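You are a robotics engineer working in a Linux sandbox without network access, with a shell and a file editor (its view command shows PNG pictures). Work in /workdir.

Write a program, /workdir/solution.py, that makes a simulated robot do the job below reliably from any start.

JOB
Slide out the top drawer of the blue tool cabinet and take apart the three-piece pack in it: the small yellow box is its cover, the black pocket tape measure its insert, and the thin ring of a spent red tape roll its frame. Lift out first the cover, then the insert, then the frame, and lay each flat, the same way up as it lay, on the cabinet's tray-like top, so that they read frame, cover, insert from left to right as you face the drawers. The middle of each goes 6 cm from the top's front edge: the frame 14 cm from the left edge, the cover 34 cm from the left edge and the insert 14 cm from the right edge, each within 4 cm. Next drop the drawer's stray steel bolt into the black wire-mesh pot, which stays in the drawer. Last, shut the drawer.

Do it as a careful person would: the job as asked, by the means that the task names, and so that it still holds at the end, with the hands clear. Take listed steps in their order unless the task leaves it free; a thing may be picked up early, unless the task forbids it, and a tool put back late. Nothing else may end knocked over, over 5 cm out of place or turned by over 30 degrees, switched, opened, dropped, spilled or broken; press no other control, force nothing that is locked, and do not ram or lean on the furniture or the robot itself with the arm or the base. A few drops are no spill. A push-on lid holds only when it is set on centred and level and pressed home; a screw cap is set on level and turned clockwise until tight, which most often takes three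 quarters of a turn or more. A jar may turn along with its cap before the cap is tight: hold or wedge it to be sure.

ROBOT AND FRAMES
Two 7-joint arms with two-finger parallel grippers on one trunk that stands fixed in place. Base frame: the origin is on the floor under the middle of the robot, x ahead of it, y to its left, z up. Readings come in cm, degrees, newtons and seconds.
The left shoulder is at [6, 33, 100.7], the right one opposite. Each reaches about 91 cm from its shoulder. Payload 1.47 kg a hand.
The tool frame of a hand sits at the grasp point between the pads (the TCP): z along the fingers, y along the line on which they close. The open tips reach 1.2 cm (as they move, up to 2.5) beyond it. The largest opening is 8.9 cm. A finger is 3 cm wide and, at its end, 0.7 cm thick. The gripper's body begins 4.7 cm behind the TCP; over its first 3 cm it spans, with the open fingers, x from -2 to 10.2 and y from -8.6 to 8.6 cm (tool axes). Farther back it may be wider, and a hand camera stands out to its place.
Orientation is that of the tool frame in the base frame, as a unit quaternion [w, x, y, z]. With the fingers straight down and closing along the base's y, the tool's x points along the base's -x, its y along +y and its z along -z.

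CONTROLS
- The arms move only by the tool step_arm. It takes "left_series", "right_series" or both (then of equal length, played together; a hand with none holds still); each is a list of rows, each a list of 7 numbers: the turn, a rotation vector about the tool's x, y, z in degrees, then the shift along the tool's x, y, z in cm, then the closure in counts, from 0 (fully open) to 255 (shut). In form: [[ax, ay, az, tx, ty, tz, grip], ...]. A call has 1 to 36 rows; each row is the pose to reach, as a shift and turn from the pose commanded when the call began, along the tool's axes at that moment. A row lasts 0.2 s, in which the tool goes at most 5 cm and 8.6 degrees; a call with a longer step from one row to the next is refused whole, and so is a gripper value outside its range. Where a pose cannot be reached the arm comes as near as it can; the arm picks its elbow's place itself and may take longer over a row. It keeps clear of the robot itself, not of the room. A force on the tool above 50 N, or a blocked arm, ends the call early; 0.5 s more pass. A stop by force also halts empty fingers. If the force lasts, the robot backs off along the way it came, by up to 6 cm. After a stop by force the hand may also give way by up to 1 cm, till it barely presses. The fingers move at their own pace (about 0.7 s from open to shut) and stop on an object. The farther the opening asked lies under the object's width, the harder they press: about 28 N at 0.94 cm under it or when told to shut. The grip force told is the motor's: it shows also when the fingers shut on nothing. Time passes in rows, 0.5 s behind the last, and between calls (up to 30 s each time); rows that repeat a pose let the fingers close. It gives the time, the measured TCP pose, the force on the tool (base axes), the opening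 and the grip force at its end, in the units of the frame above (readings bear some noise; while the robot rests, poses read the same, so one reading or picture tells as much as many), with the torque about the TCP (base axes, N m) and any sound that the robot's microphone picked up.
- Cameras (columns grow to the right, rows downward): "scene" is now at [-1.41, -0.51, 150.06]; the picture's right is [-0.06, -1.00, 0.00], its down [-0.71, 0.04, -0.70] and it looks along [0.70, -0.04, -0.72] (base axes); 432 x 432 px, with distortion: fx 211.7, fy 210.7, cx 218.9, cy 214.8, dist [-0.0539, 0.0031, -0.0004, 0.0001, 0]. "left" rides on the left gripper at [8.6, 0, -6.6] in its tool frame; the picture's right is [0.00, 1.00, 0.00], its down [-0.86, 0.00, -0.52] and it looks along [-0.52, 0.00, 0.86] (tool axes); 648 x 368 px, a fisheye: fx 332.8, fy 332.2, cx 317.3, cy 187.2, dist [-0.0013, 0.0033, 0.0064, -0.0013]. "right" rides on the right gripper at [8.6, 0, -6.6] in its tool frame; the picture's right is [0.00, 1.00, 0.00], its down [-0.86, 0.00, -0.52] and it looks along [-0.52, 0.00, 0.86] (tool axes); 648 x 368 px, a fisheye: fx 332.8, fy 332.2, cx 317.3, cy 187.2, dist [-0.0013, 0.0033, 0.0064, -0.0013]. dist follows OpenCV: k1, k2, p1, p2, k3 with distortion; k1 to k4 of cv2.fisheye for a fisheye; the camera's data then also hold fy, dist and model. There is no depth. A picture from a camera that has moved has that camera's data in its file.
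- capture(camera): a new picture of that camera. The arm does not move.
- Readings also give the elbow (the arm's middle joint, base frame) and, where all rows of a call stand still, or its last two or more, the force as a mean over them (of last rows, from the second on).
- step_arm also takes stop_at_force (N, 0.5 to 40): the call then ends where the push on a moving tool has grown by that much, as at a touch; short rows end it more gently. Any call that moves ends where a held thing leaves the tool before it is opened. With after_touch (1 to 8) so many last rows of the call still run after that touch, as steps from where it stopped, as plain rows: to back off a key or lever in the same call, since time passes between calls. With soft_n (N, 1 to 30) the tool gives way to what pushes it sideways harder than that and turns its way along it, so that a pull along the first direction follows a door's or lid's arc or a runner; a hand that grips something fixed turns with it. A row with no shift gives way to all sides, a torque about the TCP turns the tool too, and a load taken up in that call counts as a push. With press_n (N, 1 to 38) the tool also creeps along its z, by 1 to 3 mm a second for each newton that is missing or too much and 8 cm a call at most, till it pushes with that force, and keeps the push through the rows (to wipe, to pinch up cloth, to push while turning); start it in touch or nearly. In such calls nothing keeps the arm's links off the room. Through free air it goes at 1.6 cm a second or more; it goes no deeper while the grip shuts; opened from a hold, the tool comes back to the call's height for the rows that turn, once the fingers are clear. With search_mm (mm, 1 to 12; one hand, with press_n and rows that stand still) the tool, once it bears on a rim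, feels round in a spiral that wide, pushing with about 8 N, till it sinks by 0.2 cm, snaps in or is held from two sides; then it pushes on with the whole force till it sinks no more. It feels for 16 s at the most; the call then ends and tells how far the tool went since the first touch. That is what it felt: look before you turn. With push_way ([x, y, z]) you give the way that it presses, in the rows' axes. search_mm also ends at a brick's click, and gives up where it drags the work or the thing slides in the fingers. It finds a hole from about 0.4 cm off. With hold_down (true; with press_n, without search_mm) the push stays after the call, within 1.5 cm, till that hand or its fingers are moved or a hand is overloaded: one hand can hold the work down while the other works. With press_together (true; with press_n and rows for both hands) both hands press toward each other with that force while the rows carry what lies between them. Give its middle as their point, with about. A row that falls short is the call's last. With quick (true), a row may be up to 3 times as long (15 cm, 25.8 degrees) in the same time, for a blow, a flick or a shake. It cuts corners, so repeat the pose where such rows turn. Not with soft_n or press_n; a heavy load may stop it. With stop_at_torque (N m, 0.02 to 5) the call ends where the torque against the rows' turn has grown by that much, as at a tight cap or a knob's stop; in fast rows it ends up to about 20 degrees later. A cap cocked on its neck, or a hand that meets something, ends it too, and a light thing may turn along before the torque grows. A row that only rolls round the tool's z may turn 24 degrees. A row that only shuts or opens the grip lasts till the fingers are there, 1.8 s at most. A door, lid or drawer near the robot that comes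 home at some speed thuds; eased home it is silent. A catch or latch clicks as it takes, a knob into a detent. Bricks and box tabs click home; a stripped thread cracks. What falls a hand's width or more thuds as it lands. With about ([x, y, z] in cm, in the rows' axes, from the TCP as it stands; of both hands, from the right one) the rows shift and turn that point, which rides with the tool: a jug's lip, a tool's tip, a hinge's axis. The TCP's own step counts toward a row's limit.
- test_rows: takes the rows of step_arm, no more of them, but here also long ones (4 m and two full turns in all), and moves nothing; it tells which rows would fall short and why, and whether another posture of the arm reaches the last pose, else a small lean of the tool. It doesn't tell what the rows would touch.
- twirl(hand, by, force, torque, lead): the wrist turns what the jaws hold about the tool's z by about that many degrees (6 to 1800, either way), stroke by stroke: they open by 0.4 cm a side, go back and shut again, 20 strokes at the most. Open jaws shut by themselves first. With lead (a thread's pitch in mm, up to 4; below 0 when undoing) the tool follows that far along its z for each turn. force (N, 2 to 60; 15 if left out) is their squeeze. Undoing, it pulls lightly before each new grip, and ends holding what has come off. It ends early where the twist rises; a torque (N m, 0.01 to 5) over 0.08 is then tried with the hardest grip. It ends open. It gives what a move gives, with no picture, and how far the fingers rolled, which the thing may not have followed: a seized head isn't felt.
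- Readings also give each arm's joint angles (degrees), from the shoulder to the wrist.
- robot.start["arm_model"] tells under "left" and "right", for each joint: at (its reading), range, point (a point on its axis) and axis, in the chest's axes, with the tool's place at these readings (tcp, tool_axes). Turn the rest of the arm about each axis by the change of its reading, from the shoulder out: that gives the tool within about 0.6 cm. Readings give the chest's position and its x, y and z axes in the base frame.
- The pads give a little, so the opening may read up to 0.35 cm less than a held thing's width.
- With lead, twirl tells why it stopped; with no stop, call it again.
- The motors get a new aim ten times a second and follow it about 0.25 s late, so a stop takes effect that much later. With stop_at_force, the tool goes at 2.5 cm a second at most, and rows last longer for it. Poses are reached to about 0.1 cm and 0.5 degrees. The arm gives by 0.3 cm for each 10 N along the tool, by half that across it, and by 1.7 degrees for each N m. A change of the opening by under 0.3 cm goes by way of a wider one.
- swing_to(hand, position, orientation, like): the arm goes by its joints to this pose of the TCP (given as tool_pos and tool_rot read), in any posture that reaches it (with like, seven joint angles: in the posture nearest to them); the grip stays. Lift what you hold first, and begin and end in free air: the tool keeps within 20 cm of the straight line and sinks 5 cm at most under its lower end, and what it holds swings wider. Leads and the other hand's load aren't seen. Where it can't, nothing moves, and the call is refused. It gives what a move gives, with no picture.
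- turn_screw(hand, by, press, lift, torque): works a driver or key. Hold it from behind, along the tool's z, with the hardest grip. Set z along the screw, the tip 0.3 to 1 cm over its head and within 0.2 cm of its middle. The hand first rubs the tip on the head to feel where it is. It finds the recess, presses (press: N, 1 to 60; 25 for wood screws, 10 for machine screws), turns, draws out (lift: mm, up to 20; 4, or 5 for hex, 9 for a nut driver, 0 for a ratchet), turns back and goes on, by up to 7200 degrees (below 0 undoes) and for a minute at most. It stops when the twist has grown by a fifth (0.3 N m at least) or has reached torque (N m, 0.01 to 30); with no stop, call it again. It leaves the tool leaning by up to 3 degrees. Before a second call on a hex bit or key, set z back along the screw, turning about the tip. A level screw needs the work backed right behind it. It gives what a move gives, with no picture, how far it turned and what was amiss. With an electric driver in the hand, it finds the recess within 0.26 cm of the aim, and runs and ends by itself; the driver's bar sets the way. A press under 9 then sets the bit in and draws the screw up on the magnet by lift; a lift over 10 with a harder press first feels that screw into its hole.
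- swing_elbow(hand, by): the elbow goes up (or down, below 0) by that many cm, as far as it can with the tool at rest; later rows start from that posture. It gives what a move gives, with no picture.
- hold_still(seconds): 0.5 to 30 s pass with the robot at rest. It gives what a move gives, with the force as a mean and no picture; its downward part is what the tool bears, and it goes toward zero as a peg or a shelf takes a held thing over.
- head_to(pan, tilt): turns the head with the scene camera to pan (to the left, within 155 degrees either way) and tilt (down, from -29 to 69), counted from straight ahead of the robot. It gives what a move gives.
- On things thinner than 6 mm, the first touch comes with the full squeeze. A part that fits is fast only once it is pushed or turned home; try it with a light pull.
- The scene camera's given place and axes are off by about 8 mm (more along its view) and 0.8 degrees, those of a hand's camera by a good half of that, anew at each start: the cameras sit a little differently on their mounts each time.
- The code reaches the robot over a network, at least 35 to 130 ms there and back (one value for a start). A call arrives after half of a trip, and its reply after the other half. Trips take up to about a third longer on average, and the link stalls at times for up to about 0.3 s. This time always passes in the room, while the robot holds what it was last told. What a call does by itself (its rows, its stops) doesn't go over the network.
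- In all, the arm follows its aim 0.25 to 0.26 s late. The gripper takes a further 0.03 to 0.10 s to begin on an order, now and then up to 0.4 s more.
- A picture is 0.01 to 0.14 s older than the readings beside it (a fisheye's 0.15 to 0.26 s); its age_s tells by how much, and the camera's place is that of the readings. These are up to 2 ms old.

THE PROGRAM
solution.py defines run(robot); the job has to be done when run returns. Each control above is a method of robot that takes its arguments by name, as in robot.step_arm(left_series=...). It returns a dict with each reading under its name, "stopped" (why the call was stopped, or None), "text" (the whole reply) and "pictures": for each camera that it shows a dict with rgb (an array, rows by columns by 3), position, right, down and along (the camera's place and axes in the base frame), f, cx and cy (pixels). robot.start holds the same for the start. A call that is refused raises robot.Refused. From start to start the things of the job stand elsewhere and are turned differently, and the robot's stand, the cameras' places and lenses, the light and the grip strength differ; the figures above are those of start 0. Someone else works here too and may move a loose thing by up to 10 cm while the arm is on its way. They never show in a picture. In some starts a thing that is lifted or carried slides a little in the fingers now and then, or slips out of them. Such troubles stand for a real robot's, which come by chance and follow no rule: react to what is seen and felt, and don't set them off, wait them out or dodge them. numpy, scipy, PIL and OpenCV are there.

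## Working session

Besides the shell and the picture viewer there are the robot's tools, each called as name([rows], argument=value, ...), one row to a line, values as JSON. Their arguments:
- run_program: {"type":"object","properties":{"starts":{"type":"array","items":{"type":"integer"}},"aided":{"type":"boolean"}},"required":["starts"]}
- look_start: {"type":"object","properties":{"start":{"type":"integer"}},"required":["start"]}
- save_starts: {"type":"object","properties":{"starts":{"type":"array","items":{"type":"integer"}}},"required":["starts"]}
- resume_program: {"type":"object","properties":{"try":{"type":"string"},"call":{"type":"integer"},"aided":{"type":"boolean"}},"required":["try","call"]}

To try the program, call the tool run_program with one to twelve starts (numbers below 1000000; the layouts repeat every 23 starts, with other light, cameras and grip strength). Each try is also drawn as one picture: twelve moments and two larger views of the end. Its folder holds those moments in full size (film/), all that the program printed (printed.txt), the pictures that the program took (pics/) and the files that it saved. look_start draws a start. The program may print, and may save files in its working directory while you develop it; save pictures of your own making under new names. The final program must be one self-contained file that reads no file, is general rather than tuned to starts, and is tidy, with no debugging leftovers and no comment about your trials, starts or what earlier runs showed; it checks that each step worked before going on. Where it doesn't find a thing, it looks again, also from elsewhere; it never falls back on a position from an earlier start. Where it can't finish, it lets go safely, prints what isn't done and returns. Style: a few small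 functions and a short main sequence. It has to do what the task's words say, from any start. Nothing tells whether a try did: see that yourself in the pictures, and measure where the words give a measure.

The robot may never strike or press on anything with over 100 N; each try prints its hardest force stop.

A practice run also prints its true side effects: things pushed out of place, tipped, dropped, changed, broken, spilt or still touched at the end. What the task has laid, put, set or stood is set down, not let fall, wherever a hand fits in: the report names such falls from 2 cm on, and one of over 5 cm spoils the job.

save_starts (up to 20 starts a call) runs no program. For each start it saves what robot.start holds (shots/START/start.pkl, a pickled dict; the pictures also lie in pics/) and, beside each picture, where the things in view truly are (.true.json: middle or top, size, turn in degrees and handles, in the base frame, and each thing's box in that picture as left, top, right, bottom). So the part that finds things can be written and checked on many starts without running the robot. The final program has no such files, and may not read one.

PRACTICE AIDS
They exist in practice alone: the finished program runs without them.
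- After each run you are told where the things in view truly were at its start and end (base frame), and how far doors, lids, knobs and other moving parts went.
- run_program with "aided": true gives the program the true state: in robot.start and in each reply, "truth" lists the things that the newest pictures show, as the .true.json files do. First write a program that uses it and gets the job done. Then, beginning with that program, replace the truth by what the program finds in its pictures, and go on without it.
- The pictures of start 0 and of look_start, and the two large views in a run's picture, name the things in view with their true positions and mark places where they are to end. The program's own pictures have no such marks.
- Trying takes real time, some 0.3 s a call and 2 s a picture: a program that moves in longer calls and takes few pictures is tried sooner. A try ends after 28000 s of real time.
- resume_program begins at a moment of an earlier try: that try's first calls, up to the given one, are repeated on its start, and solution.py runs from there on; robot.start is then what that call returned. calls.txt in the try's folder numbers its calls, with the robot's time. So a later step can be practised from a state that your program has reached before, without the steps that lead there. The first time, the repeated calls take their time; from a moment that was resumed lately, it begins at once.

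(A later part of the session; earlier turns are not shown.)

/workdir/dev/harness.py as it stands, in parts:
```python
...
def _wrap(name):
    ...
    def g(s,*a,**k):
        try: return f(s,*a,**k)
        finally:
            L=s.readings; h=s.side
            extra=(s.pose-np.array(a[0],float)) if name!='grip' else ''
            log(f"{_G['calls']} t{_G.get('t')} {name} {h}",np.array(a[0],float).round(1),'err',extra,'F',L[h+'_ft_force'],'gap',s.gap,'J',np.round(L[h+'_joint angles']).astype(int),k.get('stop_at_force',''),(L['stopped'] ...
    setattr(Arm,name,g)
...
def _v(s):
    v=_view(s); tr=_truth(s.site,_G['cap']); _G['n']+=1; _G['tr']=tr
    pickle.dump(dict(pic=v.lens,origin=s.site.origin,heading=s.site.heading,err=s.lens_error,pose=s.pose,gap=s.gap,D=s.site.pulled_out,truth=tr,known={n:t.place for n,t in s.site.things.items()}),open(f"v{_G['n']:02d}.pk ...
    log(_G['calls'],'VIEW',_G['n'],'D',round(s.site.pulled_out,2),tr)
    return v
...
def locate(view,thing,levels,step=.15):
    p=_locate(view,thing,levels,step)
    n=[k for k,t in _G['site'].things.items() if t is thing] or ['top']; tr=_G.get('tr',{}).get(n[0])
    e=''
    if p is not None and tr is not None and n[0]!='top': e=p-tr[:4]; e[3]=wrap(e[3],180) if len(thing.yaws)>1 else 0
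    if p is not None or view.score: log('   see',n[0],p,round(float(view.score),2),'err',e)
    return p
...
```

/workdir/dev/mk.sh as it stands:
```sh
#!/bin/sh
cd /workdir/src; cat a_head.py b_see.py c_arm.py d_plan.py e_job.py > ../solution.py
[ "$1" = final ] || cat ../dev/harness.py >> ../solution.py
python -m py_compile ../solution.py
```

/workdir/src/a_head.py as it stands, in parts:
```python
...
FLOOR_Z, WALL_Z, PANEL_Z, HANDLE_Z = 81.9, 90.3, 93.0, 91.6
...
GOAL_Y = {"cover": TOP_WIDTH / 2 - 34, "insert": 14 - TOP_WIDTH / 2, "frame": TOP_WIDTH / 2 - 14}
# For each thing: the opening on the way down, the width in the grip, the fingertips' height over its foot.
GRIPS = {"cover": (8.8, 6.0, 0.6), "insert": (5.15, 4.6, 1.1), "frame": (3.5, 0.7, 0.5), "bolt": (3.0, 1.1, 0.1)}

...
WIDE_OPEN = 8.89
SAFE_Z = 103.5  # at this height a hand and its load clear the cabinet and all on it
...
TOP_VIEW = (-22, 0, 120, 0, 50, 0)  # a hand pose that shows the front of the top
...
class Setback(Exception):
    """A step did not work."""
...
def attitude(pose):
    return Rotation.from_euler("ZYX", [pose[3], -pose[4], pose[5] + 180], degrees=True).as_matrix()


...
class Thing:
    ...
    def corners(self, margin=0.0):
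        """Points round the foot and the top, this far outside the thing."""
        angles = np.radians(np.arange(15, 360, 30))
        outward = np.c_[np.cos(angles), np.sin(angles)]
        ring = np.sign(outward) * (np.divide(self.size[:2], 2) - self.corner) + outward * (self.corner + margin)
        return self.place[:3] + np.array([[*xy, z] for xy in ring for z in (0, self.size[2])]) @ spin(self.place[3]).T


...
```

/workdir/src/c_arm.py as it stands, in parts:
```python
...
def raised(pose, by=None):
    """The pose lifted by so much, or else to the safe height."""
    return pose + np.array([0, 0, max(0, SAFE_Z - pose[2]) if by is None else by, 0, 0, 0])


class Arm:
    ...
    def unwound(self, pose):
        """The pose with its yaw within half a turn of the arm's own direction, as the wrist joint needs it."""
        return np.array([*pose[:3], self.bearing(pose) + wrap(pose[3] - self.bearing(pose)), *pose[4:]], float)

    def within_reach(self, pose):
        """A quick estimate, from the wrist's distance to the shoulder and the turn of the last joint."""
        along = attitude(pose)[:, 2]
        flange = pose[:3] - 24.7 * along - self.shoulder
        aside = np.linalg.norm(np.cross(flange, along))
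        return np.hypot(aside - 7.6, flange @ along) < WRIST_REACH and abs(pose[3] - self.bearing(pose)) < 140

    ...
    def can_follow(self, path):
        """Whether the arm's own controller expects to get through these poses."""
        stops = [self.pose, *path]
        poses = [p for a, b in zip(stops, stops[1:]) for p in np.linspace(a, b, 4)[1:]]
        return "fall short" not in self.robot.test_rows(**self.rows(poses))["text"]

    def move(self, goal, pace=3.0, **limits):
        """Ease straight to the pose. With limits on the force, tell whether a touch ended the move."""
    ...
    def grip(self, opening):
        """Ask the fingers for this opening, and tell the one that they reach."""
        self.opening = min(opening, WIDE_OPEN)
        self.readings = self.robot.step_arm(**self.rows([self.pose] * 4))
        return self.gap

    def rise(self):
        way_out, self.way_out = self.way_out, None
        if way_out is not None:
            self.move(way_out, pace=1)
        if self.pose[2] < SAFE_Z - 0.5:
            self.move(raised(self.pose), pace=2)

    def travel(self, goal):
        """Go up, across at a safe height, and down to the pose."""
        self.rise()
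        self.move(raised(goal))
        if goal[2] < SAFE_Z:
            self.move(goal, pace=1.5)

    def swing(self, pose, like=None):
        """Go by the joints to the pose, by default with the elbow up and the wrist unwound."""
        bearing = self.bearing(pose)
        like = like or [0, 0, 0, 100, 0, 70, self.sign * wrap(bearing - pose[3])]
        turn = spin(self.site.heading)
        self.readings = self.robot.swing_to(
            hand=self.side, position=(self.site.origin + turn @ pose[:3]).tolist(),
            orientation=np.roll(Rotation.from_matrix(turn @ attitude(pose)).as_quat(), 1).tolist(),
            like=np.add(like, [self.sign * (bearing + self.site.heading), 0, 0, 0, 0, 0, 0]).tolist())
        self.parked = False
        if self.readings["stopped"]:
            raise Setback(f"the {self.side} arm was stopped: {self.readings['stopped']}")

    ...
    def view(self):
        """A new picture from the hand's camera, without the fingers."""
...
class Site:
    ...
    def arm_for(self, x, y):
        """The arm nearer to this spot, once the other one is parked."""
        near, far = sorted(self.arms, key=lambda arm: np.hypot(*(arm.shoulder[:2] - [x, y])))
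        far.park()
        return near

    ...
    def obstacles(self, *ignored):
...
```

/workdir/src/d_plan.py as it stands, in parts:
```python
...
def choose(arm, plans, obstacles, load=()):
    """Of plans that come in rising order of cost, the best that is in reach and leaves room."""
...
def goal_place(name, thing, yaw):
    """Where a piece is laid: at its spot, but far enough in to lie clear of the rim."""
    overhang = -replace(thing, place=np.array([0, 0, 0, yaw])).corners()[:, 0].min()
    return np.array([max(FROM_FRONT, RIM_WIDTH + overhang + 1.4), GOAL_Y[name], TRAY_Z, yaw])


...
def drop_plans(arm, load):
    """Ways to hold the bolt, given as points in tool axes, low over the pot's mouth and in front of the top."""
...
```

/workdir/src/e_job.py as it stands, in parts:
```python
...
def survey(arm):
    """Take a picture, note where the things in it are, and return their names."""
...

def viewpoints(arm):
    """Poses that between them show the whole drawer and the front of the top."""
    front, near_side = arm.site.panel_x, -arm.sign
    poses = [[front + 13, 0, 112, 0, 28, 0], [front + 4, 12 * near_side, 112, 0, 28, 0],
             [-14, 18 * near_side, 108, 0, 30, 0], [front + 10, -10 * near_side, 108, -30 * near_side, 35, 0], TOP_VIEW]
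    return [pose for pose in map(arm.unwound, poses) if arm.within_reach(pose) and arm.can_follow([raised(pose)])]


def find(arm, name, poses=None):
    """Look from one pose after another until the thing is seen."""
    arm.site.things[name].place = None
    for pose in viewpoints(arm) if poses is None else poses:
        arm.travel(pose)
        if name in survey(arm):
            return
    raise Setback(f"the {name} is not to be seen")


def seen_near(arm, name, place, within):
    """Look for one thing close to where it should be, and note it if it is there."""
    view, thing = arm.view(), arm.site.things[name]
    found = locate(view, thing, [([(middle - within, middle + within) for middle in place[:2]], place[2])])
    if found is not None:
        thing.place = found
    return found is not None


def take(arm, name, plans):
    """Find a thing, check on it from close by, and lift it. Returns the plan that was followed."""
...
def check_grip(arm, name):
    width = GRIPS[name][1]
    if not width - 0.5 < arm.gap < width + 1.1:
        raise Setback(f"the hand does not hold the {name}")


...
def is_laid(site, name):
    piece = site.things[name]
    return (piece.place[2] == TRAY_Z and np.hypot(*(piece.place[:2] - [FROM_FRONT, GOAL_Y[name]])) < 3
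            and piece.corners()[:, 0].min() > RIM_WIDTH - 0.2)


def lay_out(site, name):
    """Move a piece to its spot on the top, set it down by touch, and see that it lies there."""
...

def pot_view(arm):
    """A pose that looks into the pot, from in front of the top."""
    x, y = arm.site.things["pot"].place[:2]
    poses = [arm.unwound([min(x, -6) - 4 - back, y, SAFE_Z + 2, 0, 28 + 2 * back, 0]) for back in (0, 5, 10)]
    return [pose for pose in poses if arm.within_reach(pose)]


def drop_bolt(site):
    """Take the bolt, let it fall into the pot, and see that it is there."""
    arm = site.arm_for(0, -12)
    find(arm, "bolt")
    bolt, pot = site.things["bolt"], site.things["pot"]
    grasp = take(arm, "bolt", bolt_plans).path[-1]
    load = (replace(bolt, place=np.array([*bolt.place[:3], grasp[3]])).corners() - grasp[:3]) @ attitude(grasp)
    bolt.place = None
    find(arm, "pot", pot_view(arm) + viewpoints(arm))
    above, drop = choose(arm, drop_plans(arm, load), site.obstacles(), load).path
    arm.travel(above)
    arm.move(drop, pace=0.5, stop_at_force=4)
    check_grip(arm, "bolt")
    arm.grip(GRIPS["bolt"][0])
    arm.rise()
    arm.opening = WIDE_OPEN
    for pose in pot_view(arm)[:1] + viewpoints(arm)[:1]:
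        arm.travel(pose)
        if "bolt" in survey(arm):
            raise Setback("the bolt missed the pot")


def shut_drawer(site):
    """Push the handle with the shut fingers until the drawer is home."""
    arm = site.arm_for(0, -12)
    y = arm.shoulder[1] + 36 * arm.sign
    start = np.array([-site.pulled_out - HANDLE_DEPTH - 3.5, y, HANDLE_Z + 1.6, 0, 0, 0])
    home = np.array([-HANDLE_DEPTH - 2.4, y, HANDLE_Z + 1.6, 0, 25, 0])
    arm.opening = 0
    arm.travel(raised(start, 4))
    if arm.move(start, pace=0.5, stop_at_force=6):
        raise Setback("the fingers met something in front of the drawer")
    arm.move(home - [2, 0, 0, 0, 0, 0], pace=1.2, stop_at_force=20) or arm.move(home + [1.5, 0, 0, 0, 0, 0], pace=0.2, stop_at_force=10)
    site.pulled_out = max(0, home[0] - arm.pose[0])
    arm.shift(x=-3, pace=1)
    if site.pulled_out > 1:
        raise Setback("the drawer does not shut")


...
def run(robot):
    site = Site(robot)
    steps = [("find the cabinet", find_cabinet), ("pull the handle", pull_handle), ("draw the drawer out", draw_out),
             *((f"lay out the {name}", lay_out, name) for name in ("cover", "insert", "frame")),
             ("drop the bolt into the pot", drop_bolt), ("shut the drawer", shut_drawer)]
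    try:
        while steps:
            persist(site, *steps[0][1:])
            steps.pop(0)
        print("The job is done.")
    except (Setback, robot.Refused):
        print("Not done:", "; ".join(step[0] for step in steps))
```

View /workdir/pics/t.png

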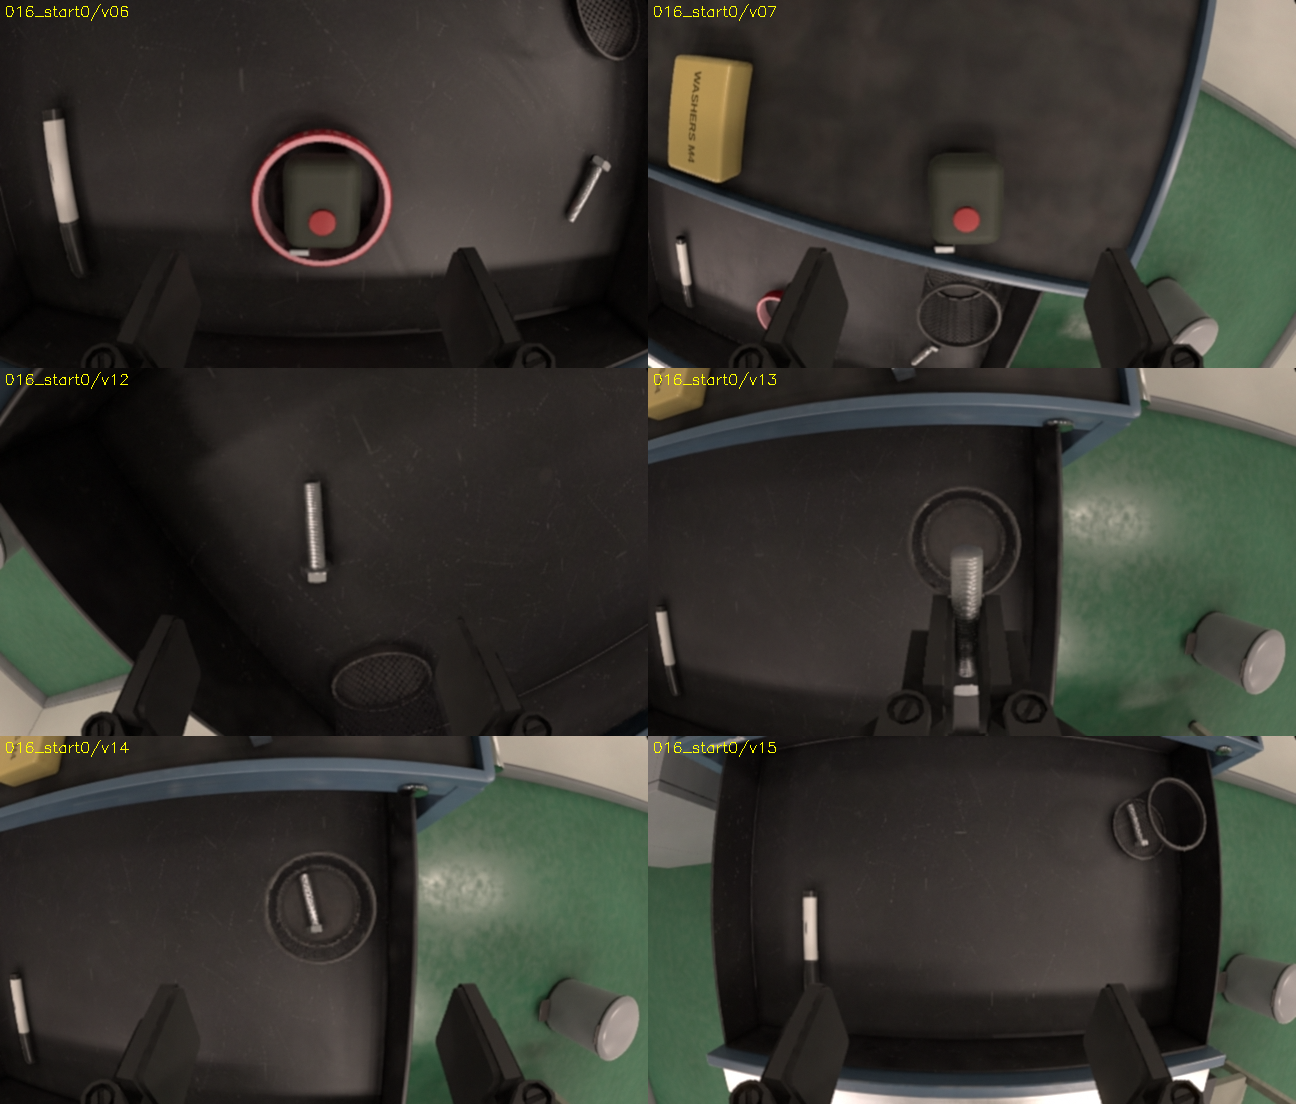

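```bash
cd /workdir/src && python - <<'E'
def sub(f,*pairs):
    s=open(f).read()
    for a,b in pairs:
        assert s.count(a)==1,(f,a,s.count(a)); s=s.replace(a,b)
    open(f,'w').write(s)
sub('a_head.py',('(5.15, 4.6, 1.1)','(5.2, 4.6, 1.25)'))
sub('d_plan.py',('overhang + 1.4','overhang + 1.7'))
sub('c_arm.py',('''        self.rise()
        self.move(raised(goal))
''','''        self.rise()
        if self.parked:
            self.swing(raised(goal))
        self.move(raised(goal))
'''),('like = like or [0, 0, 0, 100, 0, 70,','like = like or [0, 10, 0, 100, 0, 70,'))
s=open('e_job.py').read()
a=s.index('def viewpoints'); b=s.index('def seen_near')
s=s[:a]+'''def viewpoints(arm):
    """Poses that between them show the whole drawer and the front of the top."""
    front, near_side = arm.site.panel_x, -arm.sign
    return [[front + 13, 0, 112, 0, 28, 0], [front + 4, 12 * near_side, 112, 0, 28, 0],
            [-14, 18 * near_side, 108, 0, 30, 0], [front + 10, -10 * near_side, 108, -30 * near_side, 35, 0], TOP_VIEW]


def tour(arm, poses):
    """Go to each of the poses that is in reach, pausing at each."""
    for pose in map(arm.unwound, poses):
        if arm.within_reach(pose) and (arm.parked or arm.can_follow([raised(arm.pose), pose])):
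            arm.travel(pose)
            yield


def search(arm, name, poses=()):
    """Look from one pose after another, and tell whether the thing is seen."""
    arm.site.things[name].place = None
    return any(name in survey(arm) for _ in tour(arm, [*poses, *viewpoints(arm)]))


def find(arm, name, poses=()):
    if not search(arm, name, poses):
        raise Setback(f"the {name} is not to be seen")


'''+s[b:]
a=s.index('def pot_view'); b=s.index('def shut_drawer')
s=s[:a]+'''def check_pieces(site):
    """Look over the top, and lay out again any piece that is no longer at its spot."""
    arm = site.arm_for(0, -12)
    arm.travel(arm.unwound(TOP_VIEW))
    survey(arm)
    for name in GOAL_Y:
        if site.things[name].place is None or not is_laid(site, name):
            lay_out(site, name)


def pot_views(site):
    """Poses that look into the pot from in front of the top."""
    place = site.things["pot"].place
    return [] if place is None else [[min(place[0], -6) - 4 - back, place[1], SAFE_Z + 2, 0, 28 + 2 * back, 0] for back in (0, 6)]


def bolt_in_pot(arm):
    pot, bolt = arm.site.things["pot"], arm.site.things["bolt"]
    area = [(middle - 2.2, middle + 2.2) for middle in pot.place[:2]]
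    return any(locate(arm.view(), replace(bolt, least_score=0.35), [(area, FLOOR_Z + 0.3)]) is not None
               for _ in tour(arm, pot_views(arm.site)))


def drop_bolt(site):
    """Take the bolt, let it fall into the pot, and see that it is there and nowhere else."""
    arm = site.arm_for(0, -12)
    bolt = site.things["bolt"]
    find(arm, "pot")
    if bolt.place is not None or search(arm, "bolt"):
        grasp = take(arm, "bolt", bolt_plans).path[-1]
        load = (replace(bolt, place=np.array([*bolt.place[:3], grasp[3]])).corners() - grasp[:3]) @ attitude(grasp)
        find(arm, "pot", pot_views(site))
        bolt.place = None
        above, drop = choose(arm, drop_plans(arm, load), site.obstacles(), load).path
        arm.travel(above)
        arm.move(drop, pace=0.5, stop_at_force=4)
        check_grip(arm, "bolt")
        arm.grip(GRIPS["bolt"][0])
        arm.opening = WIDE_OPEN
    if not bolt_in_pot(arm) or any("bolt" in survey(arm) for _ in tour(arm, viewpoints(arm)[:1])):
        raise Setback("the bolt is not in the pot")


'''+s[b:]
s=s.replace('''    bolt = site.things["bolt"]
    find(arm, "pot")''','''    bolt = site.things["bolt"]
    bolt.place = None
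    find(arm, "pot")''')
s=s.replace('''        arm.grip(GRIPS["bolt"][0])
        arm.opening''','''        arm.grip(GRIPS["bolt"][0])
        arm.rise()
        arm.opening''')
s=s.replace('''drop_bolt), ("shut''','''drop_bolt), ("check the pieces", check_pieces), ("shut''')
open('e_job.py','w').write(s)
E
python - <<'E'
s=open('/workdir/dev/harness.py').read()
s=s.replace("""round(s.site.pulled_out,2),tr)""","""round(s.site.pulled_out,2),' '.join(f'{k[:3]}{np.round(x,1).tolist()}'.replace(' ','') for k,x in tr.items()))""")
s=s.replace("(L['stopped'] or '')[:160]","(L['stopped'] or '').replace('the force on the tool changed by as much as was asked; the commanded pose now lies on the row\\'s line, as far along as the tool got','TOUCH')[:250]")
open('/workdir/dev/harness.py','w').write(s)
E
/workdir/dev/mk.sh
```

```text
(no output)
```

run_program(starts=[24,25,27,28,29,30,35,36,38,40,42,44], aided=true)

```text
start 24: the program ran to its end; ended at 304 s after 135 calls; force stops 0; side effects: none; picture: runs/017_start24/film.png
truly, at the start (base frame, cm): top tool cabinet drawer middle [81.2, 5.0, 85.2], slid to 0.0 (shut 0.0, open 37.5); tool cabinet top top [91.8, 5.0, 96.0], turned -90.0 degrees
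truly, at the end (base frame, cm): top tool cabinet drawer middle [81.2, 5.0, 85.2], slid to -0.0 (shut 0.0, open 37.5); washer box middle [76.6, 4.9, 97.5], turned -180.0 degrees; tool cabinet top top [91.8, 5.0, 96.0], turned -90.0 degrees; pocket tape measure middle [75.1, -14.9, 97.3], turned -180.0 degrees; spent tape roll middle [76.8, 25.1, 97.0], turned -174.0 degrees; bolt middle [96.7, -9.7, 82.9], turned -9.0 degrees; pen pot middle [97.3, -9.9, 86.8], turned 166.0 degrees; second tool cabinet drawer middle [81.2, 5.0, 72.6], slid to 0.0 (shut 0.0, open 37.5); marker pen middle [82.9, 25.0, 82.8], turned 180.0 degrees
truly, parts that move: top tool cabinet drawer slides from 0 (shut) to 375 (open) mm: 0 at the start, 0 to 375 on the way, -0 at the end; second tool cabinet drawer slides from 0 (shut) to 375 (open) mm: 0 at the start, 0 to 0 on the way, 0 at the end; third tool cabinet drawer slides from 0 (shut) to 375 (open) mm: 0 at the start, 0 to 0 on the way, 0 at the end
The job is done.

start 25: the program ran to its end; ended at 333 s after 147 calls; force stops 0; side effects: none; picture: runs/017_start25/film.png
truly, at the start (base frame, cm): top tool cabinet drawer middle [76.2, 5.0, 85.2], slid to 0.0 (shut 0.0, open 37.5); tool cabinet top top [86.8, 5.0, 96.0], turned -90.0 degrees
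truly, at the end (base frame, cm): top tool cabinet drawer middle [76.2, 5.0, 85.2], slid to -0.0 (shut 0.0, open 37.5); washer box middle [70.6, 4.7, 97.5], turned -179.0 degrees; tool cabinet top top [86.8, 5.0, 96.0], turned -90.0 degrees; pocket tape measure middle [69.6, -15.2, 97.3], turned -179.0 degrees; spent tape roll middle [70.5, 25.0, 97.0], turned -162.0 degrees; bolt middle [100.1, 4.8, 83.0], turned -13.0 degrees; pen pot middle [99.4, 4.9, 86.8], turned 152.0 degrees; marker pen middle [77.9, 25.0, 82.8], turned -180.0 degrees; second tool cabinet drawer middle [76.2, 5.0, 72.6], slid to 0.0 (shut 0.0, open 37.5)
truly, parts that move: top tool cabinet drawer slides from 0 (shut) to 375 (open) mm: 0 at the start, 0 to 375 on the way, -0 at the end; second tool cabinet drawer slides from 0 (shut) to 375 (open) mm: 0 at the start, 0 to 0 on the way, 0 at the end; third tool cabinet drawer slides from 0 (shut) to 375 (open) mm: 0 at the start, 0 to 0 on the way, 0 at the end; fourth tool cabinet drawer slides from 0 (shut) to 375 (open) mm: 0 at the start, 0 to 0 on the way, 0 at the end
Setback: the right hand did not get through: stopped in row 16 (right hand): the held thing left the tool; the commanded pose is now the measured one
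The job is done.

start 27: the program ran to its end; ended at 305 s after 130 calls; force stops 0; side effects: none; picture: runs/017_start27/film.png
truly, at the start (base frame, cm): top tool cabinet drawer middle [81.2, 5.0, 85.2], slid to 0.0 (shut 0.0, open 37.5); tool cabinet top top [91.8, 5.0, 96.0], turned -90.0 degrees
truly, at the end (base frame, cm): top tool cabinet drawer middle [81.2, 5.0, 85.2], slid to -0.0 (shut 0.0, open 37.5); washer box middle [76.2, 4.9, 97.5], turned 180.0 degrees; tool cabinet top top [91.8, 5.0, 96.0], turned -90.0 degrees; pocket tape measure middle [74.7, -15.0, 97.3], turned 179.0 degrees; spent tape roll middle [76.5, 24.8, 97.0], turned 174.0 degrees; pen pot middle [101.0, -20.4, 86.8], turned 92.0 degrees; second tool cabinet drawer middle [81.2, 5.0, 72.6], slid to 0.0 (shut 0.0, open 37.5); marker pen middle [82.9, 25.0, 82.8], turned 180.0 degrees
truly, parts that move: top tool cabinet drawer slides from 0 (shut) to 375 (open) mm: 0 at the start, 0 to 375 on the way, -0 at the end; second tool cabinet drawer slides from 0 (shut) to 375 (open) mm: 0 at the start, 0 to 0 on the way, 0 at the end; third tool cabinet drawer slides from 0 (shut) to 375 (open) mm: 0 at the start, 0 to 0 on the way, 0 at the end; fourth tool cabinet drawer slides from 0 (shut) to 375 (open) mm: 0 at the start, 0 to 0 on the way, 0 at the end
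The job is done.

start 28: the program ran to its end; ended at 407 s after 197 calls; force stops 0; side effects: none; picture: runs/017_start28/film.png
truly, at the start (base frame, cm): top tool cabinet drawer middle [57.4, -57.4, 85.2], slid to 0.0 (shut 0.0, open 37.5); tool cabinet top top [64.9, -64.9, 96.0], turned -135.0 degrees
truly, at the end (base frame, cm): top tool cabinet drawer middle [36.4, -36.4, 85.2], slid to 29.75 (shut 0.0, open 37.5); washer box middle [53.7, -53.6, 97.5], turned 135.0 degrees; tool cabinet top top [64.9, -64.9, 96.0], turned -135.0 degrees; pocket tape measure middle [39.6, -67.6, 97.3], turned 135.0 degrees; spent tape roll middle [68.4, -38.4, 97.0], turned 135.0 degrees; bolt middle [27.6, -57.8, 85.1], turned -45.0 degrees; pen pot middle [29.5, -56.4, 86.8], turned 148.0 degrees; marker pen middle [51.7, -23.4, 82.8], turned 135.0 degrees
truly, parts that move: top tool cabinet drawer slides from 0 (shut) to 375 (open) mm: 0 at the start, 0 to 297.5 on the way, 297.5 at the end; second tool cabinet drawer slides from 0 (shut) to 375 (open) mm: 0 at the start, 0 to 0 on the way, 0 at the end; third tool cabinet drawer slides from 0 (shut) to 375 (open) mm: 0 at the start, 0 to 0 on the way, 0 at the end; fourth tool cabinet drawer slides from 0 (shut) to 375 (open) mm: 0 at the start, 0 to 0 on the way, 0 at the end
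Setback: it found no way there; nothing moved
Setback: the right hand did not get through: stopped in row 11 (right hand): the held thing left the tool; the commanded pose is now the measured one
Setback: the right hand did not get through: stopped in row 9 (right hand): the held thing left the tool; the commanded pose is now the measured one
Setback: the fingers met something on the way to the insert
Setback: the right hand did not get through: stopped in row 7 (right hand): the held thing left the tool; the commanded pose is now the measured one
Setback: the bolt is not in the pot
Setback: the hand finds no clear way
Setback: the hand finds no clear way
Setback: the hand finds no clear way
Setback: the hand finds no clear way
Not done: drop the bolt into the pot; check the pieces; shut the drawer

start 29: the program ran to its end; ended at 130 s after 60 calls; force stops 0; side effects: none; picture: runs/017_start29/film.png
truly, at the start (base frame, cm): top tool cabinet drawer middle [86.2, 0.0, 85.2], slid to 0.0 (shut 0.0, open 37.5); tool cabinet top top [96.8, 0.0, 96.0], turned -90.0 degrees
truly, at the end (base frame, cm): top tool cabinet drawer middle [66.4, 0.0, 85.2], slid to 19.82 (shut 0.0, open 37.5); washer box middle [68.2, 0.0, 86.0], turned 180.0 degrees; tool cabinet top top [96.8, 0.0, 96.0], turned -90.0 degrees; pocket tape measure middle [68.1, 0.0, 83.2], turned 180.0 degrees; spent tape roll middle [68.1, 0.0, 82.9], turned 180.0 degrees; bolt middle [89.5, -18.3, 82.8], turned -81.0 degrees; pen pot middle [79.9, 3.2, 86.8], turned 114.0 degrees; marker pen middle [68.1, 20.0, 82.8], turned 180.0 degrees
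truly, parts that move: top tool cabinet drawer slides from 0 (shut) to 375 (open) mm: 0 at the start, 0 to 198.2 on the way, 198.2 at the end; second tool cabinet drawer slides from 0 (shut) to 375 (open) mm: 0 at the start, 0 to 0 on the way, 0 at the end; third tool cabinet drawer slides from 0 (shut) to 375 (open) mm: 0 at the start, 0 to 0 on the way, 0 at the end
Setback: it found no way there; nothing moved
Setback: it found no way there; nothing moved
Setback: it found no way there; nothing moved
Setback: it found no way there; nothing moved
Setback: it found no way there; nothing moved
Setback: it found no way there; nothing moved
Not done: pull the handle; draw the drawer out; lay out the cover; lay out the insert; lay out the frame; drop the bolt into the pot; check the pieces; shut the

start 30: the program ran to its end; ended at 350 s after 154 calls; force stops 0; side effects: none; picture: runs/017_start30/film.png
truly, at the start (base frame, cm): top tool cabinet drawer middle [81.2, 0.0, 85.2], slid to 0.0 (shut 0.0, open 37.5); tool cabinet top top [91.8, 0.0, 96.0], turned -90.0 degrees
truly, at the end (base frame, cm): top tool cabinet drawer middle [81.2, 0.0, 85.2], slid to -0.0 (shut 0.0, open 37.5); washer box middle [76.5, 0.3, 97.5], turned 165.0 degrees; tool cabinet top top [91.8, 0.0, 96.0], turned -90.0 degrees; pocket tape measure middle [74.8, -19.8, 97.3], turned -180.0 degrees; spent tape roll middle [76.2, 20.4, 97.0], turned -176.0 degrees; bolt middle [94.2, -26.2, 85.0], turned -35.0 degrees; pen pot middle [93.1, -25.4, 86.8], turned 22.0 degrees; marker pen middle [82.9, 20.0, 82.8], turned 180.0 degrees; second tool cabinet drawer middle [81.2, 0.0, 72.6], slid to 0.0 (shut 0.0, open 37.5)
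truly, parts that move: top tool cabinet drawer slides from 0 (shut) to 375 (open) mm: 0 at the start, 0 to 375 on the way, -0 at the end; second tool cabinet drawer slides from 0 (shut) to 375 (open) mm: 0 at the start, 0 to 0 on the way, 0 at the end; third tool cabinet drawer slides from 0 (shut) to 375 (open) mm: 0 at the start, 0 to 0 on the way, 0 at the end
Setback: the right hand did not get through: stopped in row 5 (right hand): the held thing left the tool; the commanded pose is now the measured one
The job is done.

start 35: the program ran to its end; ended at 302 s after 83 calls; force stops 0; side effects: none; picture: runs/017_start35/film.png
truly, at the start (base frame, cm): top tool cabinet drawer middle [76.2, 5.0, 85.2], slid to 0.0 (shut 0.0, open 37.5); tool cabinet top top [86.8, 5.0, 96.0], turned -90.0 degrees
truly, at the end (base frame, cm): top tool cabinet drawer middle [38.7, 5.0, 85.2], slid to 37.5 (shut 0.0, open 37.5); washer box middle [70.5, 4.6, 97.5], turned 180.0 degrees; tool cabinet top top [86.8, 5.0, 96.0], turned -90.0 degrees; pocket tape measure middle [69.5, -15.2, 97.3], turned -180.0 degrees; spent tape roll middle [40.5, 5.2, 82.9], turned 180.0 degrees; bolt middle [41.9, -18.7, 82.8], turned -132.0 degrees; pen pot middle [62.8, 1.6, 86.8], turned -54.0 degrees; marker pen middle [40.4, 25.0, 82.8], turned 180.0 degrees
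truly, parts that move: top tool cabinet drawer slides from 0 (shut) to 375 (open) mm: 0 at the start, 0 to 375 on the way, 375 at the end; second tool cabinet drawer slides from 0 (shut) to 375 (open) mm: 0 at the start, 0 to 0 on the way, 0 at the end; third tool cabinet drawer slides from 0 (shut) to 375 (open) mm: 0 at the start, 0 to 0 on the way, 0 at the end
Setback: the hand finds no clear way
Setback: the hand finds no clear way
Setback: the hand finds no clear way
Setback: the hand finds no clear way
Setback: the hand finds no clear way
Setback: the hand finds no clear way
Not done: lay out the frame; drop the bolt into the pot; check the pieces; shut the drawer

start 36: the program ran to its end; ended at 389 s after 148 calls; force stops 0; side effects: none; picture: runs/017_start36/film.png
truly, at the start (base frame, cm): top tool cabinet drawer middle [81.2, 0.0, 85.2], slid to 0.0 (shut 0.0, open 37.5); tool cabinet top top [91.8, 0.0, 96.0], turned -90.0 degrees
truly, at the end (base frame, cm): top tool cabinet drawer middle [81.2, 0.0, 85.2], slid to -0.0 (shut 0.0, open 37.5); washer box middle [76.4, 0.4, 97.5], turned 165.0 degrees; tool cabinet top top [91.8, 0.0, 96.0], turned -90.0 degrees; pocket tape measure middle [74.7, -19.7, 97.3], turned -180.0 degrees; spent tape roll middle [75.9, 20.5, 97.0], turned -173.0 degrees; pen pot middle [102.2, -9.1, 86.8], turned -17.0 degrees; marker pen middle [82.9, 20.0, 82.8], turned 180.0 degrees; second tool cabinet drawer middle [81.2, 0.0, 72.6], slid to 0.0 (shut 0.0, open 37.5)
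truly, parts that move: top tool cabinet drawer slides from 0 (shut) to 375 (open) mm: 0 at the start, 0 to 375 on the way, -0 at the end; second tool cabinet drawer slides from 0 (shut) to 375 (open) mm: 0 at the start, 0 to 0 on the way, 0 at the end; third tool cabinet drawer slides from 0 (shut) to 375 (open) mm: 0 at the start, 0 to 0 on the way, 0 at the end
Setback: the hand finds no clear way
Setback: the hand finds no clear way
Setback: the hand finds no clear way
Setback: the hand finds no clear way
The job is done.

start 38: the program ran to its end; ended at 311 s after 149 calls; force stops 0; side effects: none; picture: runs/017_start38/film.png
truly, at the start (base frame, cm): top tool cabinet drawer middle [81.2, 5.0, 85.2], slid to 0.0 (shut 0.0, open 37.5); tool cabinet top top [91.8, 5.0, 96.0], turned -90.0 degrees
truly, at the end (base frame, cm): top tool cabinet drawer middle [43.7, 5.0, 85.2], slid to 37.5 (shut 0.0, open 37.5); washer box middle [76.6, 5.1, 97.5], turned 165.0 degrees; tool cabinet top top [91.8, 5.0, 96.0], turned -90.0 degrees; pocket tape measure middle [74.5, -14.8, 97.3], turned -180.0 degrees; spent tape roll middle [76.2, 24.8, 97.0], turned 175.0 degrees; bolt middle [34.2, -14.2, 82.7], turned 92.0 degrees; pen pot middle [53.6, -11.0, 86.8], turned -6.0 degrees; marker pen middle [45.4, 25.0, 82.8], turned -180.0 degrees
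truly, parts that move: top tool cabinet drawer slides from 0 (shut) to 375 (open) mm: 0 at the start, 0 to 375 on the way, 375 at the end; second tool cabinet drawer slides from 0 (shut) to 375 (open) mm: 0 at the start, 0 to 0 on the way, 0 at the end; third tool cabinet drawer slides from 0 (shut) to 375 (open) mm: 0 at the start, 0 to 0 on the way, 0 at the end
Setback: the right hand did not get through: stopped in row 7 (right hand): the held thing left the tool; the commanded pose is now the measured one
Setback: the hand finds no clear way
Setback: the hand finds no clear way
Setback: the hand finds no clear way
Setback: the hand finds no clear way
Setback: the hand finds no clear way
Not done: drop the bolt into the pot; check the pieces; shut the drawer

start 40: the program ran to its end; ended at 288 s after 83 calls; force stops 0; side effects: none; picture: runs/017_start40/film.png
truly, at the start (base frame, cm): top tool cabinet drawer middle [81.2, 5.0, 85.2], slid to 0.0 (shut 0.0, open 37.5); tool cabinet top top [91.8, 5.0, 96.0], turned -90.0 degrees
truly, at the end (base frame, cm): top tool cabinet drawer middle [43.7, 5.0, 85.2], slid to 37.5 (shut 0.0, open 37.5); washer box middle [75.6, 4.9, 97.5], turned 180.0 degrees; tool cabinet top top [91.8, 5.0, 96.0], turned -90.0 degrees; pocket tape measure middle [74.5, -15.0, 97.3], turned -180.0 degrees; spent tape roll middle [45.4, 5.0, 82.9], turned 180.0 degrees; bolt middle [46.2, -21.2, 82.8], turned 130.0 degrees; pen pot middle [68.9, -3.2, 86.8], turned 67.0 degrees; marker pen middle [45.4, 25.0, 82.8], turned 180.0 degrees
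truly, parts that move: top tool cabinet drawer slides from 0 (shut) to 375 (open) mm: 0 at the start, 0 to 375 on the way, 375 at the end; second tool cabinet drawer slides from 0 (shut) to 375 (open) mm: 0 at the start, 0 to 0 on the way, 0 at the end; third tool cabinet drawer slides from 0 (shut) to 375 (open) mm: 0 at the start, 0 to 0 on the way, 0 at the end
Setback: the hand finds no clear way
Setback: the hand finds no clear way
Setback: the hand finds no clear way
Setback: the hand finds no clear way
Setback: the hand finds no clear way
Setback: the hand finds no clear way
Not done: lay out the frame; drop the bolt into the pot; check the pieces; shut the drawer

start 42: the program ran to its end; ended at 284 s after 133 calls; force stops 0; side effects: none; picture: runs/017_start42/film.png
truly, at the start (base frame, cm): top tool cabinet drawer middle [60.9, -60.9, 85.2], slid to 0.0 (shut 0.0, open 37.5); tool cabinet top top [68.4, -68.4, 96.0], turned -135.0 degrees
truly, at the end (base frame, cm): top tool cabinet drawer middle [60.9, -60.9, 85.2], slid to -0.0 (shut 0.0, open 37.5); washer box middle [57.3, -57.4, 97.5], turned 134.0 degrees; tool cabinet top top [68.4, -68.4, 96.0], turned -135.0 degrees; pocket tape measure middle [42.2, -70.6, 97.3], turned 135.0 degrees; spent tape roll middle [71.6, -43.5, 97.0], turned 116.0 degrees; second tool cabinet drawer middle [60.9, -60.9, 72.6], slid to 0.0 (shut 0.0, open 37.5)
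truly, parts that move: top tool cabinet drawer slides from 0 (shut) to 375 (open) mm: 0 at the start, 0 to 344.7 on the way, -0 at the end; second tool cabinet drawer slides from 0 (shut) to 375 (open) mm: 0 at the start, 0 to 0 on the way, 0 at the end; third tool cabinet drawer slides from 0 (shut) to 375 (open) mm: 0 at the start, 0 to 0 on the way, 0 at the end; fourth tool cabinet drawer slides from 0 (shut) to 375 (open) mm: 0 at the start, 0 to 0 on the way, 0 at the end
Setback: the fingers met something on the way to the insert
The job is done.

start 44: the program ran to its end; ended at 130 s after 60 calls; force stops 0; side effects: none; picture: runs/017_start44/film.png
truly, at the start (base frame, cm): top tool cabinet drawer middle [86.2, 0.0, 85.2], slid to 0.0 (shut 0.0, open 37.5); tool cabinet top top [96.8, 0.0, 96.0], turned -90.0 degrees
truly, at the end (base frame, cm): top tool cabinet drawer middle [66.3, 0.0, 85.2], slid to 19.87 (shut 0.0, open 37.5); washer box middle [68.1, 0.0, 86.0], turned 180.0 degrees; tool cabinet top top [96.8, 0.0, 96.0], turned -90.0 degrees; pocket tape measure middle [68.0, 0.0, 83.2], turned 180.0 degrees; spent tape roll middle [68.0, 0.0, 82.9], turned 180.0 degrees; pen pot middle [87.9, -10.7, 86.8], turned -136.0 degrees; marker pen middle [68.0, 20.0, 82.8], turned 180.0 degrees
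truly, parts that move: top tool cabinet drawer slides from 0 (shut) to 375 (open) mm: 0 at the start, 0 to 198.7 on the way, 198.7 at the end; second tool cabinet drawer slides from 0 (shut) to 375 (open) mm: 0 at the start, 0 to 0 on the way, 0 at the end; third tool cabinet drawer slides from 0 (shut) to 375 (open) mm: 0 at the start, 0 to 0 on the way, 0 at the end
Setback: it found no way there; nothing moved
Setback: it found no way there; nothing moved
Setback: it found no way there; nothing moved
Setback: it found no way there; nothing moved
Setback: it found no way there; nothing moved
Setback: it found no way there; nothing moved
Not done: pull the handle; draw the drawer out; lay out the cover; lay out the insert; lay out the frame; drop the bolt into the pot; check the pieces; shut the
```

```bash
cd /workdir/runs; for s in 25 30 38; do echo "=== $s"; grep -B7 -A7 "left the tool" 017_start$s/log.txt | grep -v PRINT | cut -c1-250 | head -22; done; echo === 29; sed -n 12,24p 017_start29/log.txt | cut -c1-200
```

```text
=== 25
100 t215.2 move right [-12.2 -21.9  92.4  40.8 -20.    0. ] err [ 0.02  0.03 -0.07 -0.07 -0.16  0.09] F [0.3, 0.0, 1.0] gap 4.42 J [ 20  20   2  97  -7  83 -17]  
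101 t218.8 move right [-13.5 -23.1  87.5  40.8 -20.    0. ] err [ 0.04 -0.08  0.14  0.3   0.21 -0.23] F [0.1, -0.5, 0.1] gap 4.42 J [ 20  19   2 106  -8  74 -17] 4 
102 t222.4 move right [-14.2 -23.7  84.9  40.8 -20.    0. ] err [ 0.    0.02 -0.07  0.12 -0.08 -0.03] F [0.3, 0.1, -0.8] gap 4.42 J [ 19  20   2 109  -8  70 -16] 4 
103 t224.1 grip right 0.0 err  F [1.0, 0.9, 9.4] gap 1.04 J [ 19  20   2 108  -8  70 -16]  
104 t226.9 move right [-12.2 -21.9  92.4  40.8 -20.    0. ] err [-0.16 -0.2  -0.5  -0.33 -0.37  0.13] F [0.0, 0.3, -0.5] gap 0.93 J [ 20  20   2  97  -7  82 -17]  
105 t229.3 move right [-12.3 -22.1 103.5  40.5 -20.4   0.1] err [-0.02 -0.05 -0.2   0.    0.    0.  ] F [-0.3, -0.1, -0.6] gap 0.93 J [ 20  18   3  82  -7 100 -18]  
  SOUND heard thud
107 t233.1 move right [-10.   -0.6 105.5  -0.   28.    0. ] err [-0.73 -2.71 -0.12  5.64 -6.39  0.45] F [-0.5, 0.4, 0.7] gap 0.0 J [ 32   6   8 102 -15  54  41]  stopped in row 16 (right hand): the held thing left the tool; the commanded pose is now 
109 t235.3 move right [-22.6   0.  112.   -0.   28.    0. ] err [ 0.03 -0.12  0.14 -0.39  0.13 -0.28] F [0.4, -0.5, 0.2] gap 8.91 J [ 38  -7  17 107 -23  65  62]  
110 VIEW 13 D 37.59 D37.5 cov[7.0,-0.0,96.0,-179.6,0.0] top[0.2,0.3,-0.6] ins[5.8,-19.9,96.0,-179.6,0.0] fra[7.1,20.3,96.0,-162.6,0.0] bol[-0.9,-14.9,81.2,-163.6,60.0] pot[-1.1,0.1,81.9,151.4,0.0] mar[-23.0,20.6,81.9,179.4,0.0]
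   see marker [-21.29  20.3   81.9   -1.4 ] 0.89 err [ 1.66 -0.26  0.   -0.82]
   see pot [-1.14  0.3  81.9   0.  ] 0.61 err [-0.08  0.17  0.    0.  ]
   see bolt [ -0.79 -14.9   81.9   18.6 ] 0.83 err [ 0.12 -0.03  0.7   2.18]
   plan cost 75.5 room 1.74 open 7.1 [ -2.02 -14.84  84.87 153.6  -40.     0.  ] 1.3 s
113 t243.9 move right [-14.6  -6.3 107.8  76.6  -5.9  -0.1] err [ 0.23  0.   -0.17 -0.03  0.32  0.08] F [-0.3, -0.4, 0.3] gap 8.91 J [ 33  15   6  79  -5  90 -39]  
=== 30
   plan cost 79.0 room 0.33 open 7.1 [-32.19 -22.16  85.09 156.4   20.     8.  ] 4.4 s
102 t228.0 move right [-28.3 -24.8 103.5 111.4  19.9  16.1] err [-0.03  0.02  0.06 -0.02  0.16 -0.03] F [-0.1, -1.1, 0.4] gap 8.89 J [ 87 -26 -70 112  -5  94 -91]  
103 t231.4 move right [-29.3 -22.2 103.5 156.4  20.    8. ] err [-0.06 -0.03  0.04  0.09  0.06 -0.01] F [0.4, -0.4, 0.2] gap 8.89 J [ 101  -31  -70  111  -16   99 -120]  
104 t234.2 move right [-29.3 -22.2  92.5 156.4  20.    8. ] err [ 0.02  0.01 -0.01  0.09  0.06 -0.01] F [-0.1, 0.4, -0.8] gap 7.08 J [ 105  -31  -81  124  -20   82 -121]  
105 t237.8 move right [-31.2 -22.2  87.7 156.4  20.    8. ] err [ 0.04  0.02 -0.02  0.09  0.06 -0.01] F [0.6, -0.7, -0.2] gap 7.08 J [ 105  -32  -84  132  -22   74 -120] 4 
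106 t241.4 move right [-32.2 -22.2  85.1 156.4  20.    8. ] err [ 0.01 -0.03  0.01  0.09  0.06 -0.01] F [0.0, -0.4, -0.1] gap 7.08 J [ 106  -32  -87  136  -24   69 -120] 4 
107 t243.2 grip right 0.0 err  F [0.1, -0.4, 8.6] gap 0.97 J [ 106  -32  -87  135  -24   70 -120]  
108 t244.6 move right [-29.3 -22.2  92.5 156.4  20.    8. ] err [-2.28  0.05 -5.77  0.   -0.03 -0.13] F [-0.5, -0.2, 0.2] gap 0.02 J [ 105  -32  -85  134  -23   72 -120]  stopped in row 5 (right hand): the held thing left the tool; the commanded pose
109 t247.6 move right [-31.5 -22.2 103.5 156.4  20.    7.9] err [-0.05  0.07 -0.12  0.09  0.1   0.12] F [0.8, -0.6, -1.2] gap 0.02 J [  95  -34  -64  115  -16   98 -118]  
111 t252.4 move right [-27.3 -11.1 107.7  78.2  24.    4. ] err [-0.03 -0.    0.06 -0.05 -0.14  0.15] F [-0.5, 0.4, -0.1] gap 8.87 J [ 72 -29 -42 125   1  64 -47]  
112 t257.2 move right [-23.   0. 112.  -0.  28.   0.] err [ 0.04 -0.09  0.04  0.24  0.02 -0.09] F [-0.2, -0.3, -0.1] gap 8.87 J [ 49  -8  -2 108 -23  62  55]  
112 t257.2 move right [-23.   0. 112.  -0.  28.   0.] err [ 0.04 -0.09  0.04  0.24  0.02 -0.09] F [-0.2, -0.3, -0.1] gap 8.87 J [ 49  -8  -2 108 -23  62  55]  
113 VIEW 15 D 37.98 D37.5 cov[7.6,0.1,96.0,164.9,0.0] top[-0.1,-0.2,-0.1] ins[5.9,-20.0,96.0,179.9,0.0] fra[7.3,20.2,96.0,-176.1,0.0] bol[-31.8,-22.9,81.9,-23.1,0.0] pot[-12.1,-25.4,81.9,20.9,0.0] mar[-23.5,19.9,81.9,179.9,0.0]
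   see marker [-21.43  19.9   81.9    0.  ] 0.9 err [2.02 0.04 0.   0.14]
   see pot [-11.93 -25.3   81.9    0.  ] 0.58 err [0.13 0.06 0.   0.  ]
=== 38
97 t227.8 move right [-28.  -15.8  91.1 114.2  40.   16. ] err [ 0.04  0.04 -0.04 -0.43  0.04  0.16] F [-0.2, 0.0, -0.2] gap 2.94 J [  74   24  -67  116   50   93 -132]  
98 t231.4 move right [-30.7 -13.5  87.3 114.2  40.   16. ] err [-0.03  0.   -0.07  0.11  0.15  0.14] F [-0.2, -0.2, -0.1] gap 2.94 J [  77   24  -64  123   53   86 -133] 4 
99 t234.9 move right [-32.1 -12.2  85.2 114.2  40.   16. ] err [ 0.07 -0.09  0.14  0.35 -0.07 -0.54] F [1.6, -1.4, 0.7] gap 2.94 J [  80   24  -64  126   55   83 -134] 4 
100 t236.5 grip right 0.0 err  F [0.3, 0.5, 0.7] gap 1.01 J [  80   24  -64  126   56   83 -134]  
101 t239.2 move right [-28.  -15.8  91.1 114.2  40.   16. ] err [ 0.16 -0.02  0.04  0.08 -0.06  0.01] F [-0.1, -0.5, -0.3] gap 1.01 J [  73   23  -66  116   49   93 -132]  
102 t241.9 move right [-27.9 -15.9 103.5 114.3  39.9  16. ] err [ 0.06 -0.03  0.   -0.    0.    0.  ] F [-0.7, -0.1, 0.4] gap 0.95 J [  80   11  -73  106   41  102 -118]  
  SOUND heard thud
104 t243.8 move right [-19.2 -16.3 105.5  -0.   28.    0. ] err [ -7.95   0.11  -1.96 105.56  11.05  15.42] F [1.2, -0.4, 0.6] gap 0.0 J [  90   -3  -77  112   34   89 -104]  stopped in row 7 (right hand): the held thing left the tool; the commanded 
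106 t250.6 move right [-22.9   0.  112.   -0.   28.    0. ] err [-0.18  0.22 -0.1   0.49 -0.09  0.03] F [0.1, 0.3, -0.6] gap 8.89 J [ 45   0   7 100 -24  64  59]  
107 VIEW 13 D 37.89 D37.5 cov[7.8,-0.0,96.0,165.1,0.0] top[0.0,-0.2,0.1] ins[5.8,-19.9,96.0,-179.9,0.0] fra[7.4,19.7,96.0,175.1,0.0] pot[-15.1,-16.2,81.9,-5.9,0.0] mar[-23.4,19.8,81.9,-179.9,0.0]
   see marker [-21.29  19.7   81.9    0.  ] 0.9 err [ 2.11 -0.09  0.   -0.14]
   see pot [-15.24 -16.3   81.9    0.  ] 0.75 err [-0.13 -0.11  0.    0.  ]
109 t252.9 move right [-22.9   0.  112.   -0.   28.    0. ] err [-0.02  0.06  0.06 -0.21 -0.12 -0.03] F [-0.8, -0.6, 0.3] gap 8.89 J [ 45   0   7  99 -24  65  60]  
110 VIEW 14 D 37.89 D37.5 cov[7.8,-0.0,96.0,165.1,0.0] top[0.0,-0.2,0.1] ins[5.8,-19.9,96.0,-179.9,0.0] fra[7.4,19.7,96.0,175.1,0.0] pot[-15.1,-16.2,81.9,-5.9,0.0] mar[-23.4,19.8,81.9,-179.9,0.0]
   see marker [-21.29  19.7   81.9    0.  ] 0.89 err [ 2.11 -0.09  0.   -0.14]
=== 29
11 t30.4 move right [-23.4   4.9  91.6  90.    0.1 -90.4] err [ 0.21 -0.04  0.02 -0.17 -0.06 -0.17] F [4.2, 2.3, -0.6] gap 2.34 J [  44   26   18  128 -120   84   63]  
12 t32.2 grip right 5.8 err  F [0.4, 0.0, -0.1] gap 5.85 J [  43   25   18  128 -120   83   62]  
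13 t34.1 move right [-27.4   4.8  91.7  89.8   0.  -90.1] err [-0.02  0.06 -0.01  0.23 -0.   -0.  ] F [-0.1, 0.7, 0.0] gap 5.85 J [  46   24   21  132 -115   86   63]  
14 t36.7 move right [-27.4   4.9 109.7  90.    0.  -90.1] err [-0.04 -0.   -0.01 -0.23  0.    0.  ] F [0.5, -0.4, 0.4] gap 5.85 J [  42   -2   22  131 -106   70   42]  
REFUSED swing_to it found no way there; nothing moved
15 t36.7 swing right [-15.   5. 108.   0.   0.   0.] err [-12.42  -0.08   1.71  89.8    0.   -90.11] F [0.5, -0.4, 0.4] gap 5.85 J [  42   -2   22  131 -106   70   42]  
PRINT Setback: it found no way there; nothing moved
16 t38.2 swing right [-33.2   5.  104.6  90.    0.  -90. ] err [-0.07 -0.02 -0.03  0.14 -0.    0.  ] F [-0.5, -0.2, -0.2] gap 5.85 J [  47    0   27  137 -102   79   48]  
17 t41.5 move right [-29.2   5.   91.6  90.    0.  -90. ] err [-0.02  0.03  0.05  0.14 -0.    0.  ] F [-0.5, -0.3, 1.1] gap 5.85 J [  46   23   23  133 -114   88   63]  
18 t45.6 move right [-23.2   5.   91.6  90.    0.  -90. ] err [ 0.06 -0.04 -0.05  0.14 -0.    0.  ] F [0.4, -1.2, -0.1] gap 5.85 J [  42   26   19  128 -120   83   62] 8 
19 t47.5 grip right 0.0 err  F [-2.9, -0.9, 1.5] gap 2.35 J [  43   26   19  128 -120   84   62]  
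20 t48.9 move right [-23.2   4.9  91.6  89.6   0.  -90.3] err [0.15 0.   0.   0.   0.   0.  ] F [1.6, 0.2, 2.4] gap 2.35 J [  43   26   19  128 -120   84   62]  
21 t50.5 grip right 5.8 err  F [-0.3, 0.2, -0.1] gap 5.76 J [  42   26   19  128 -120   83   62]  
```

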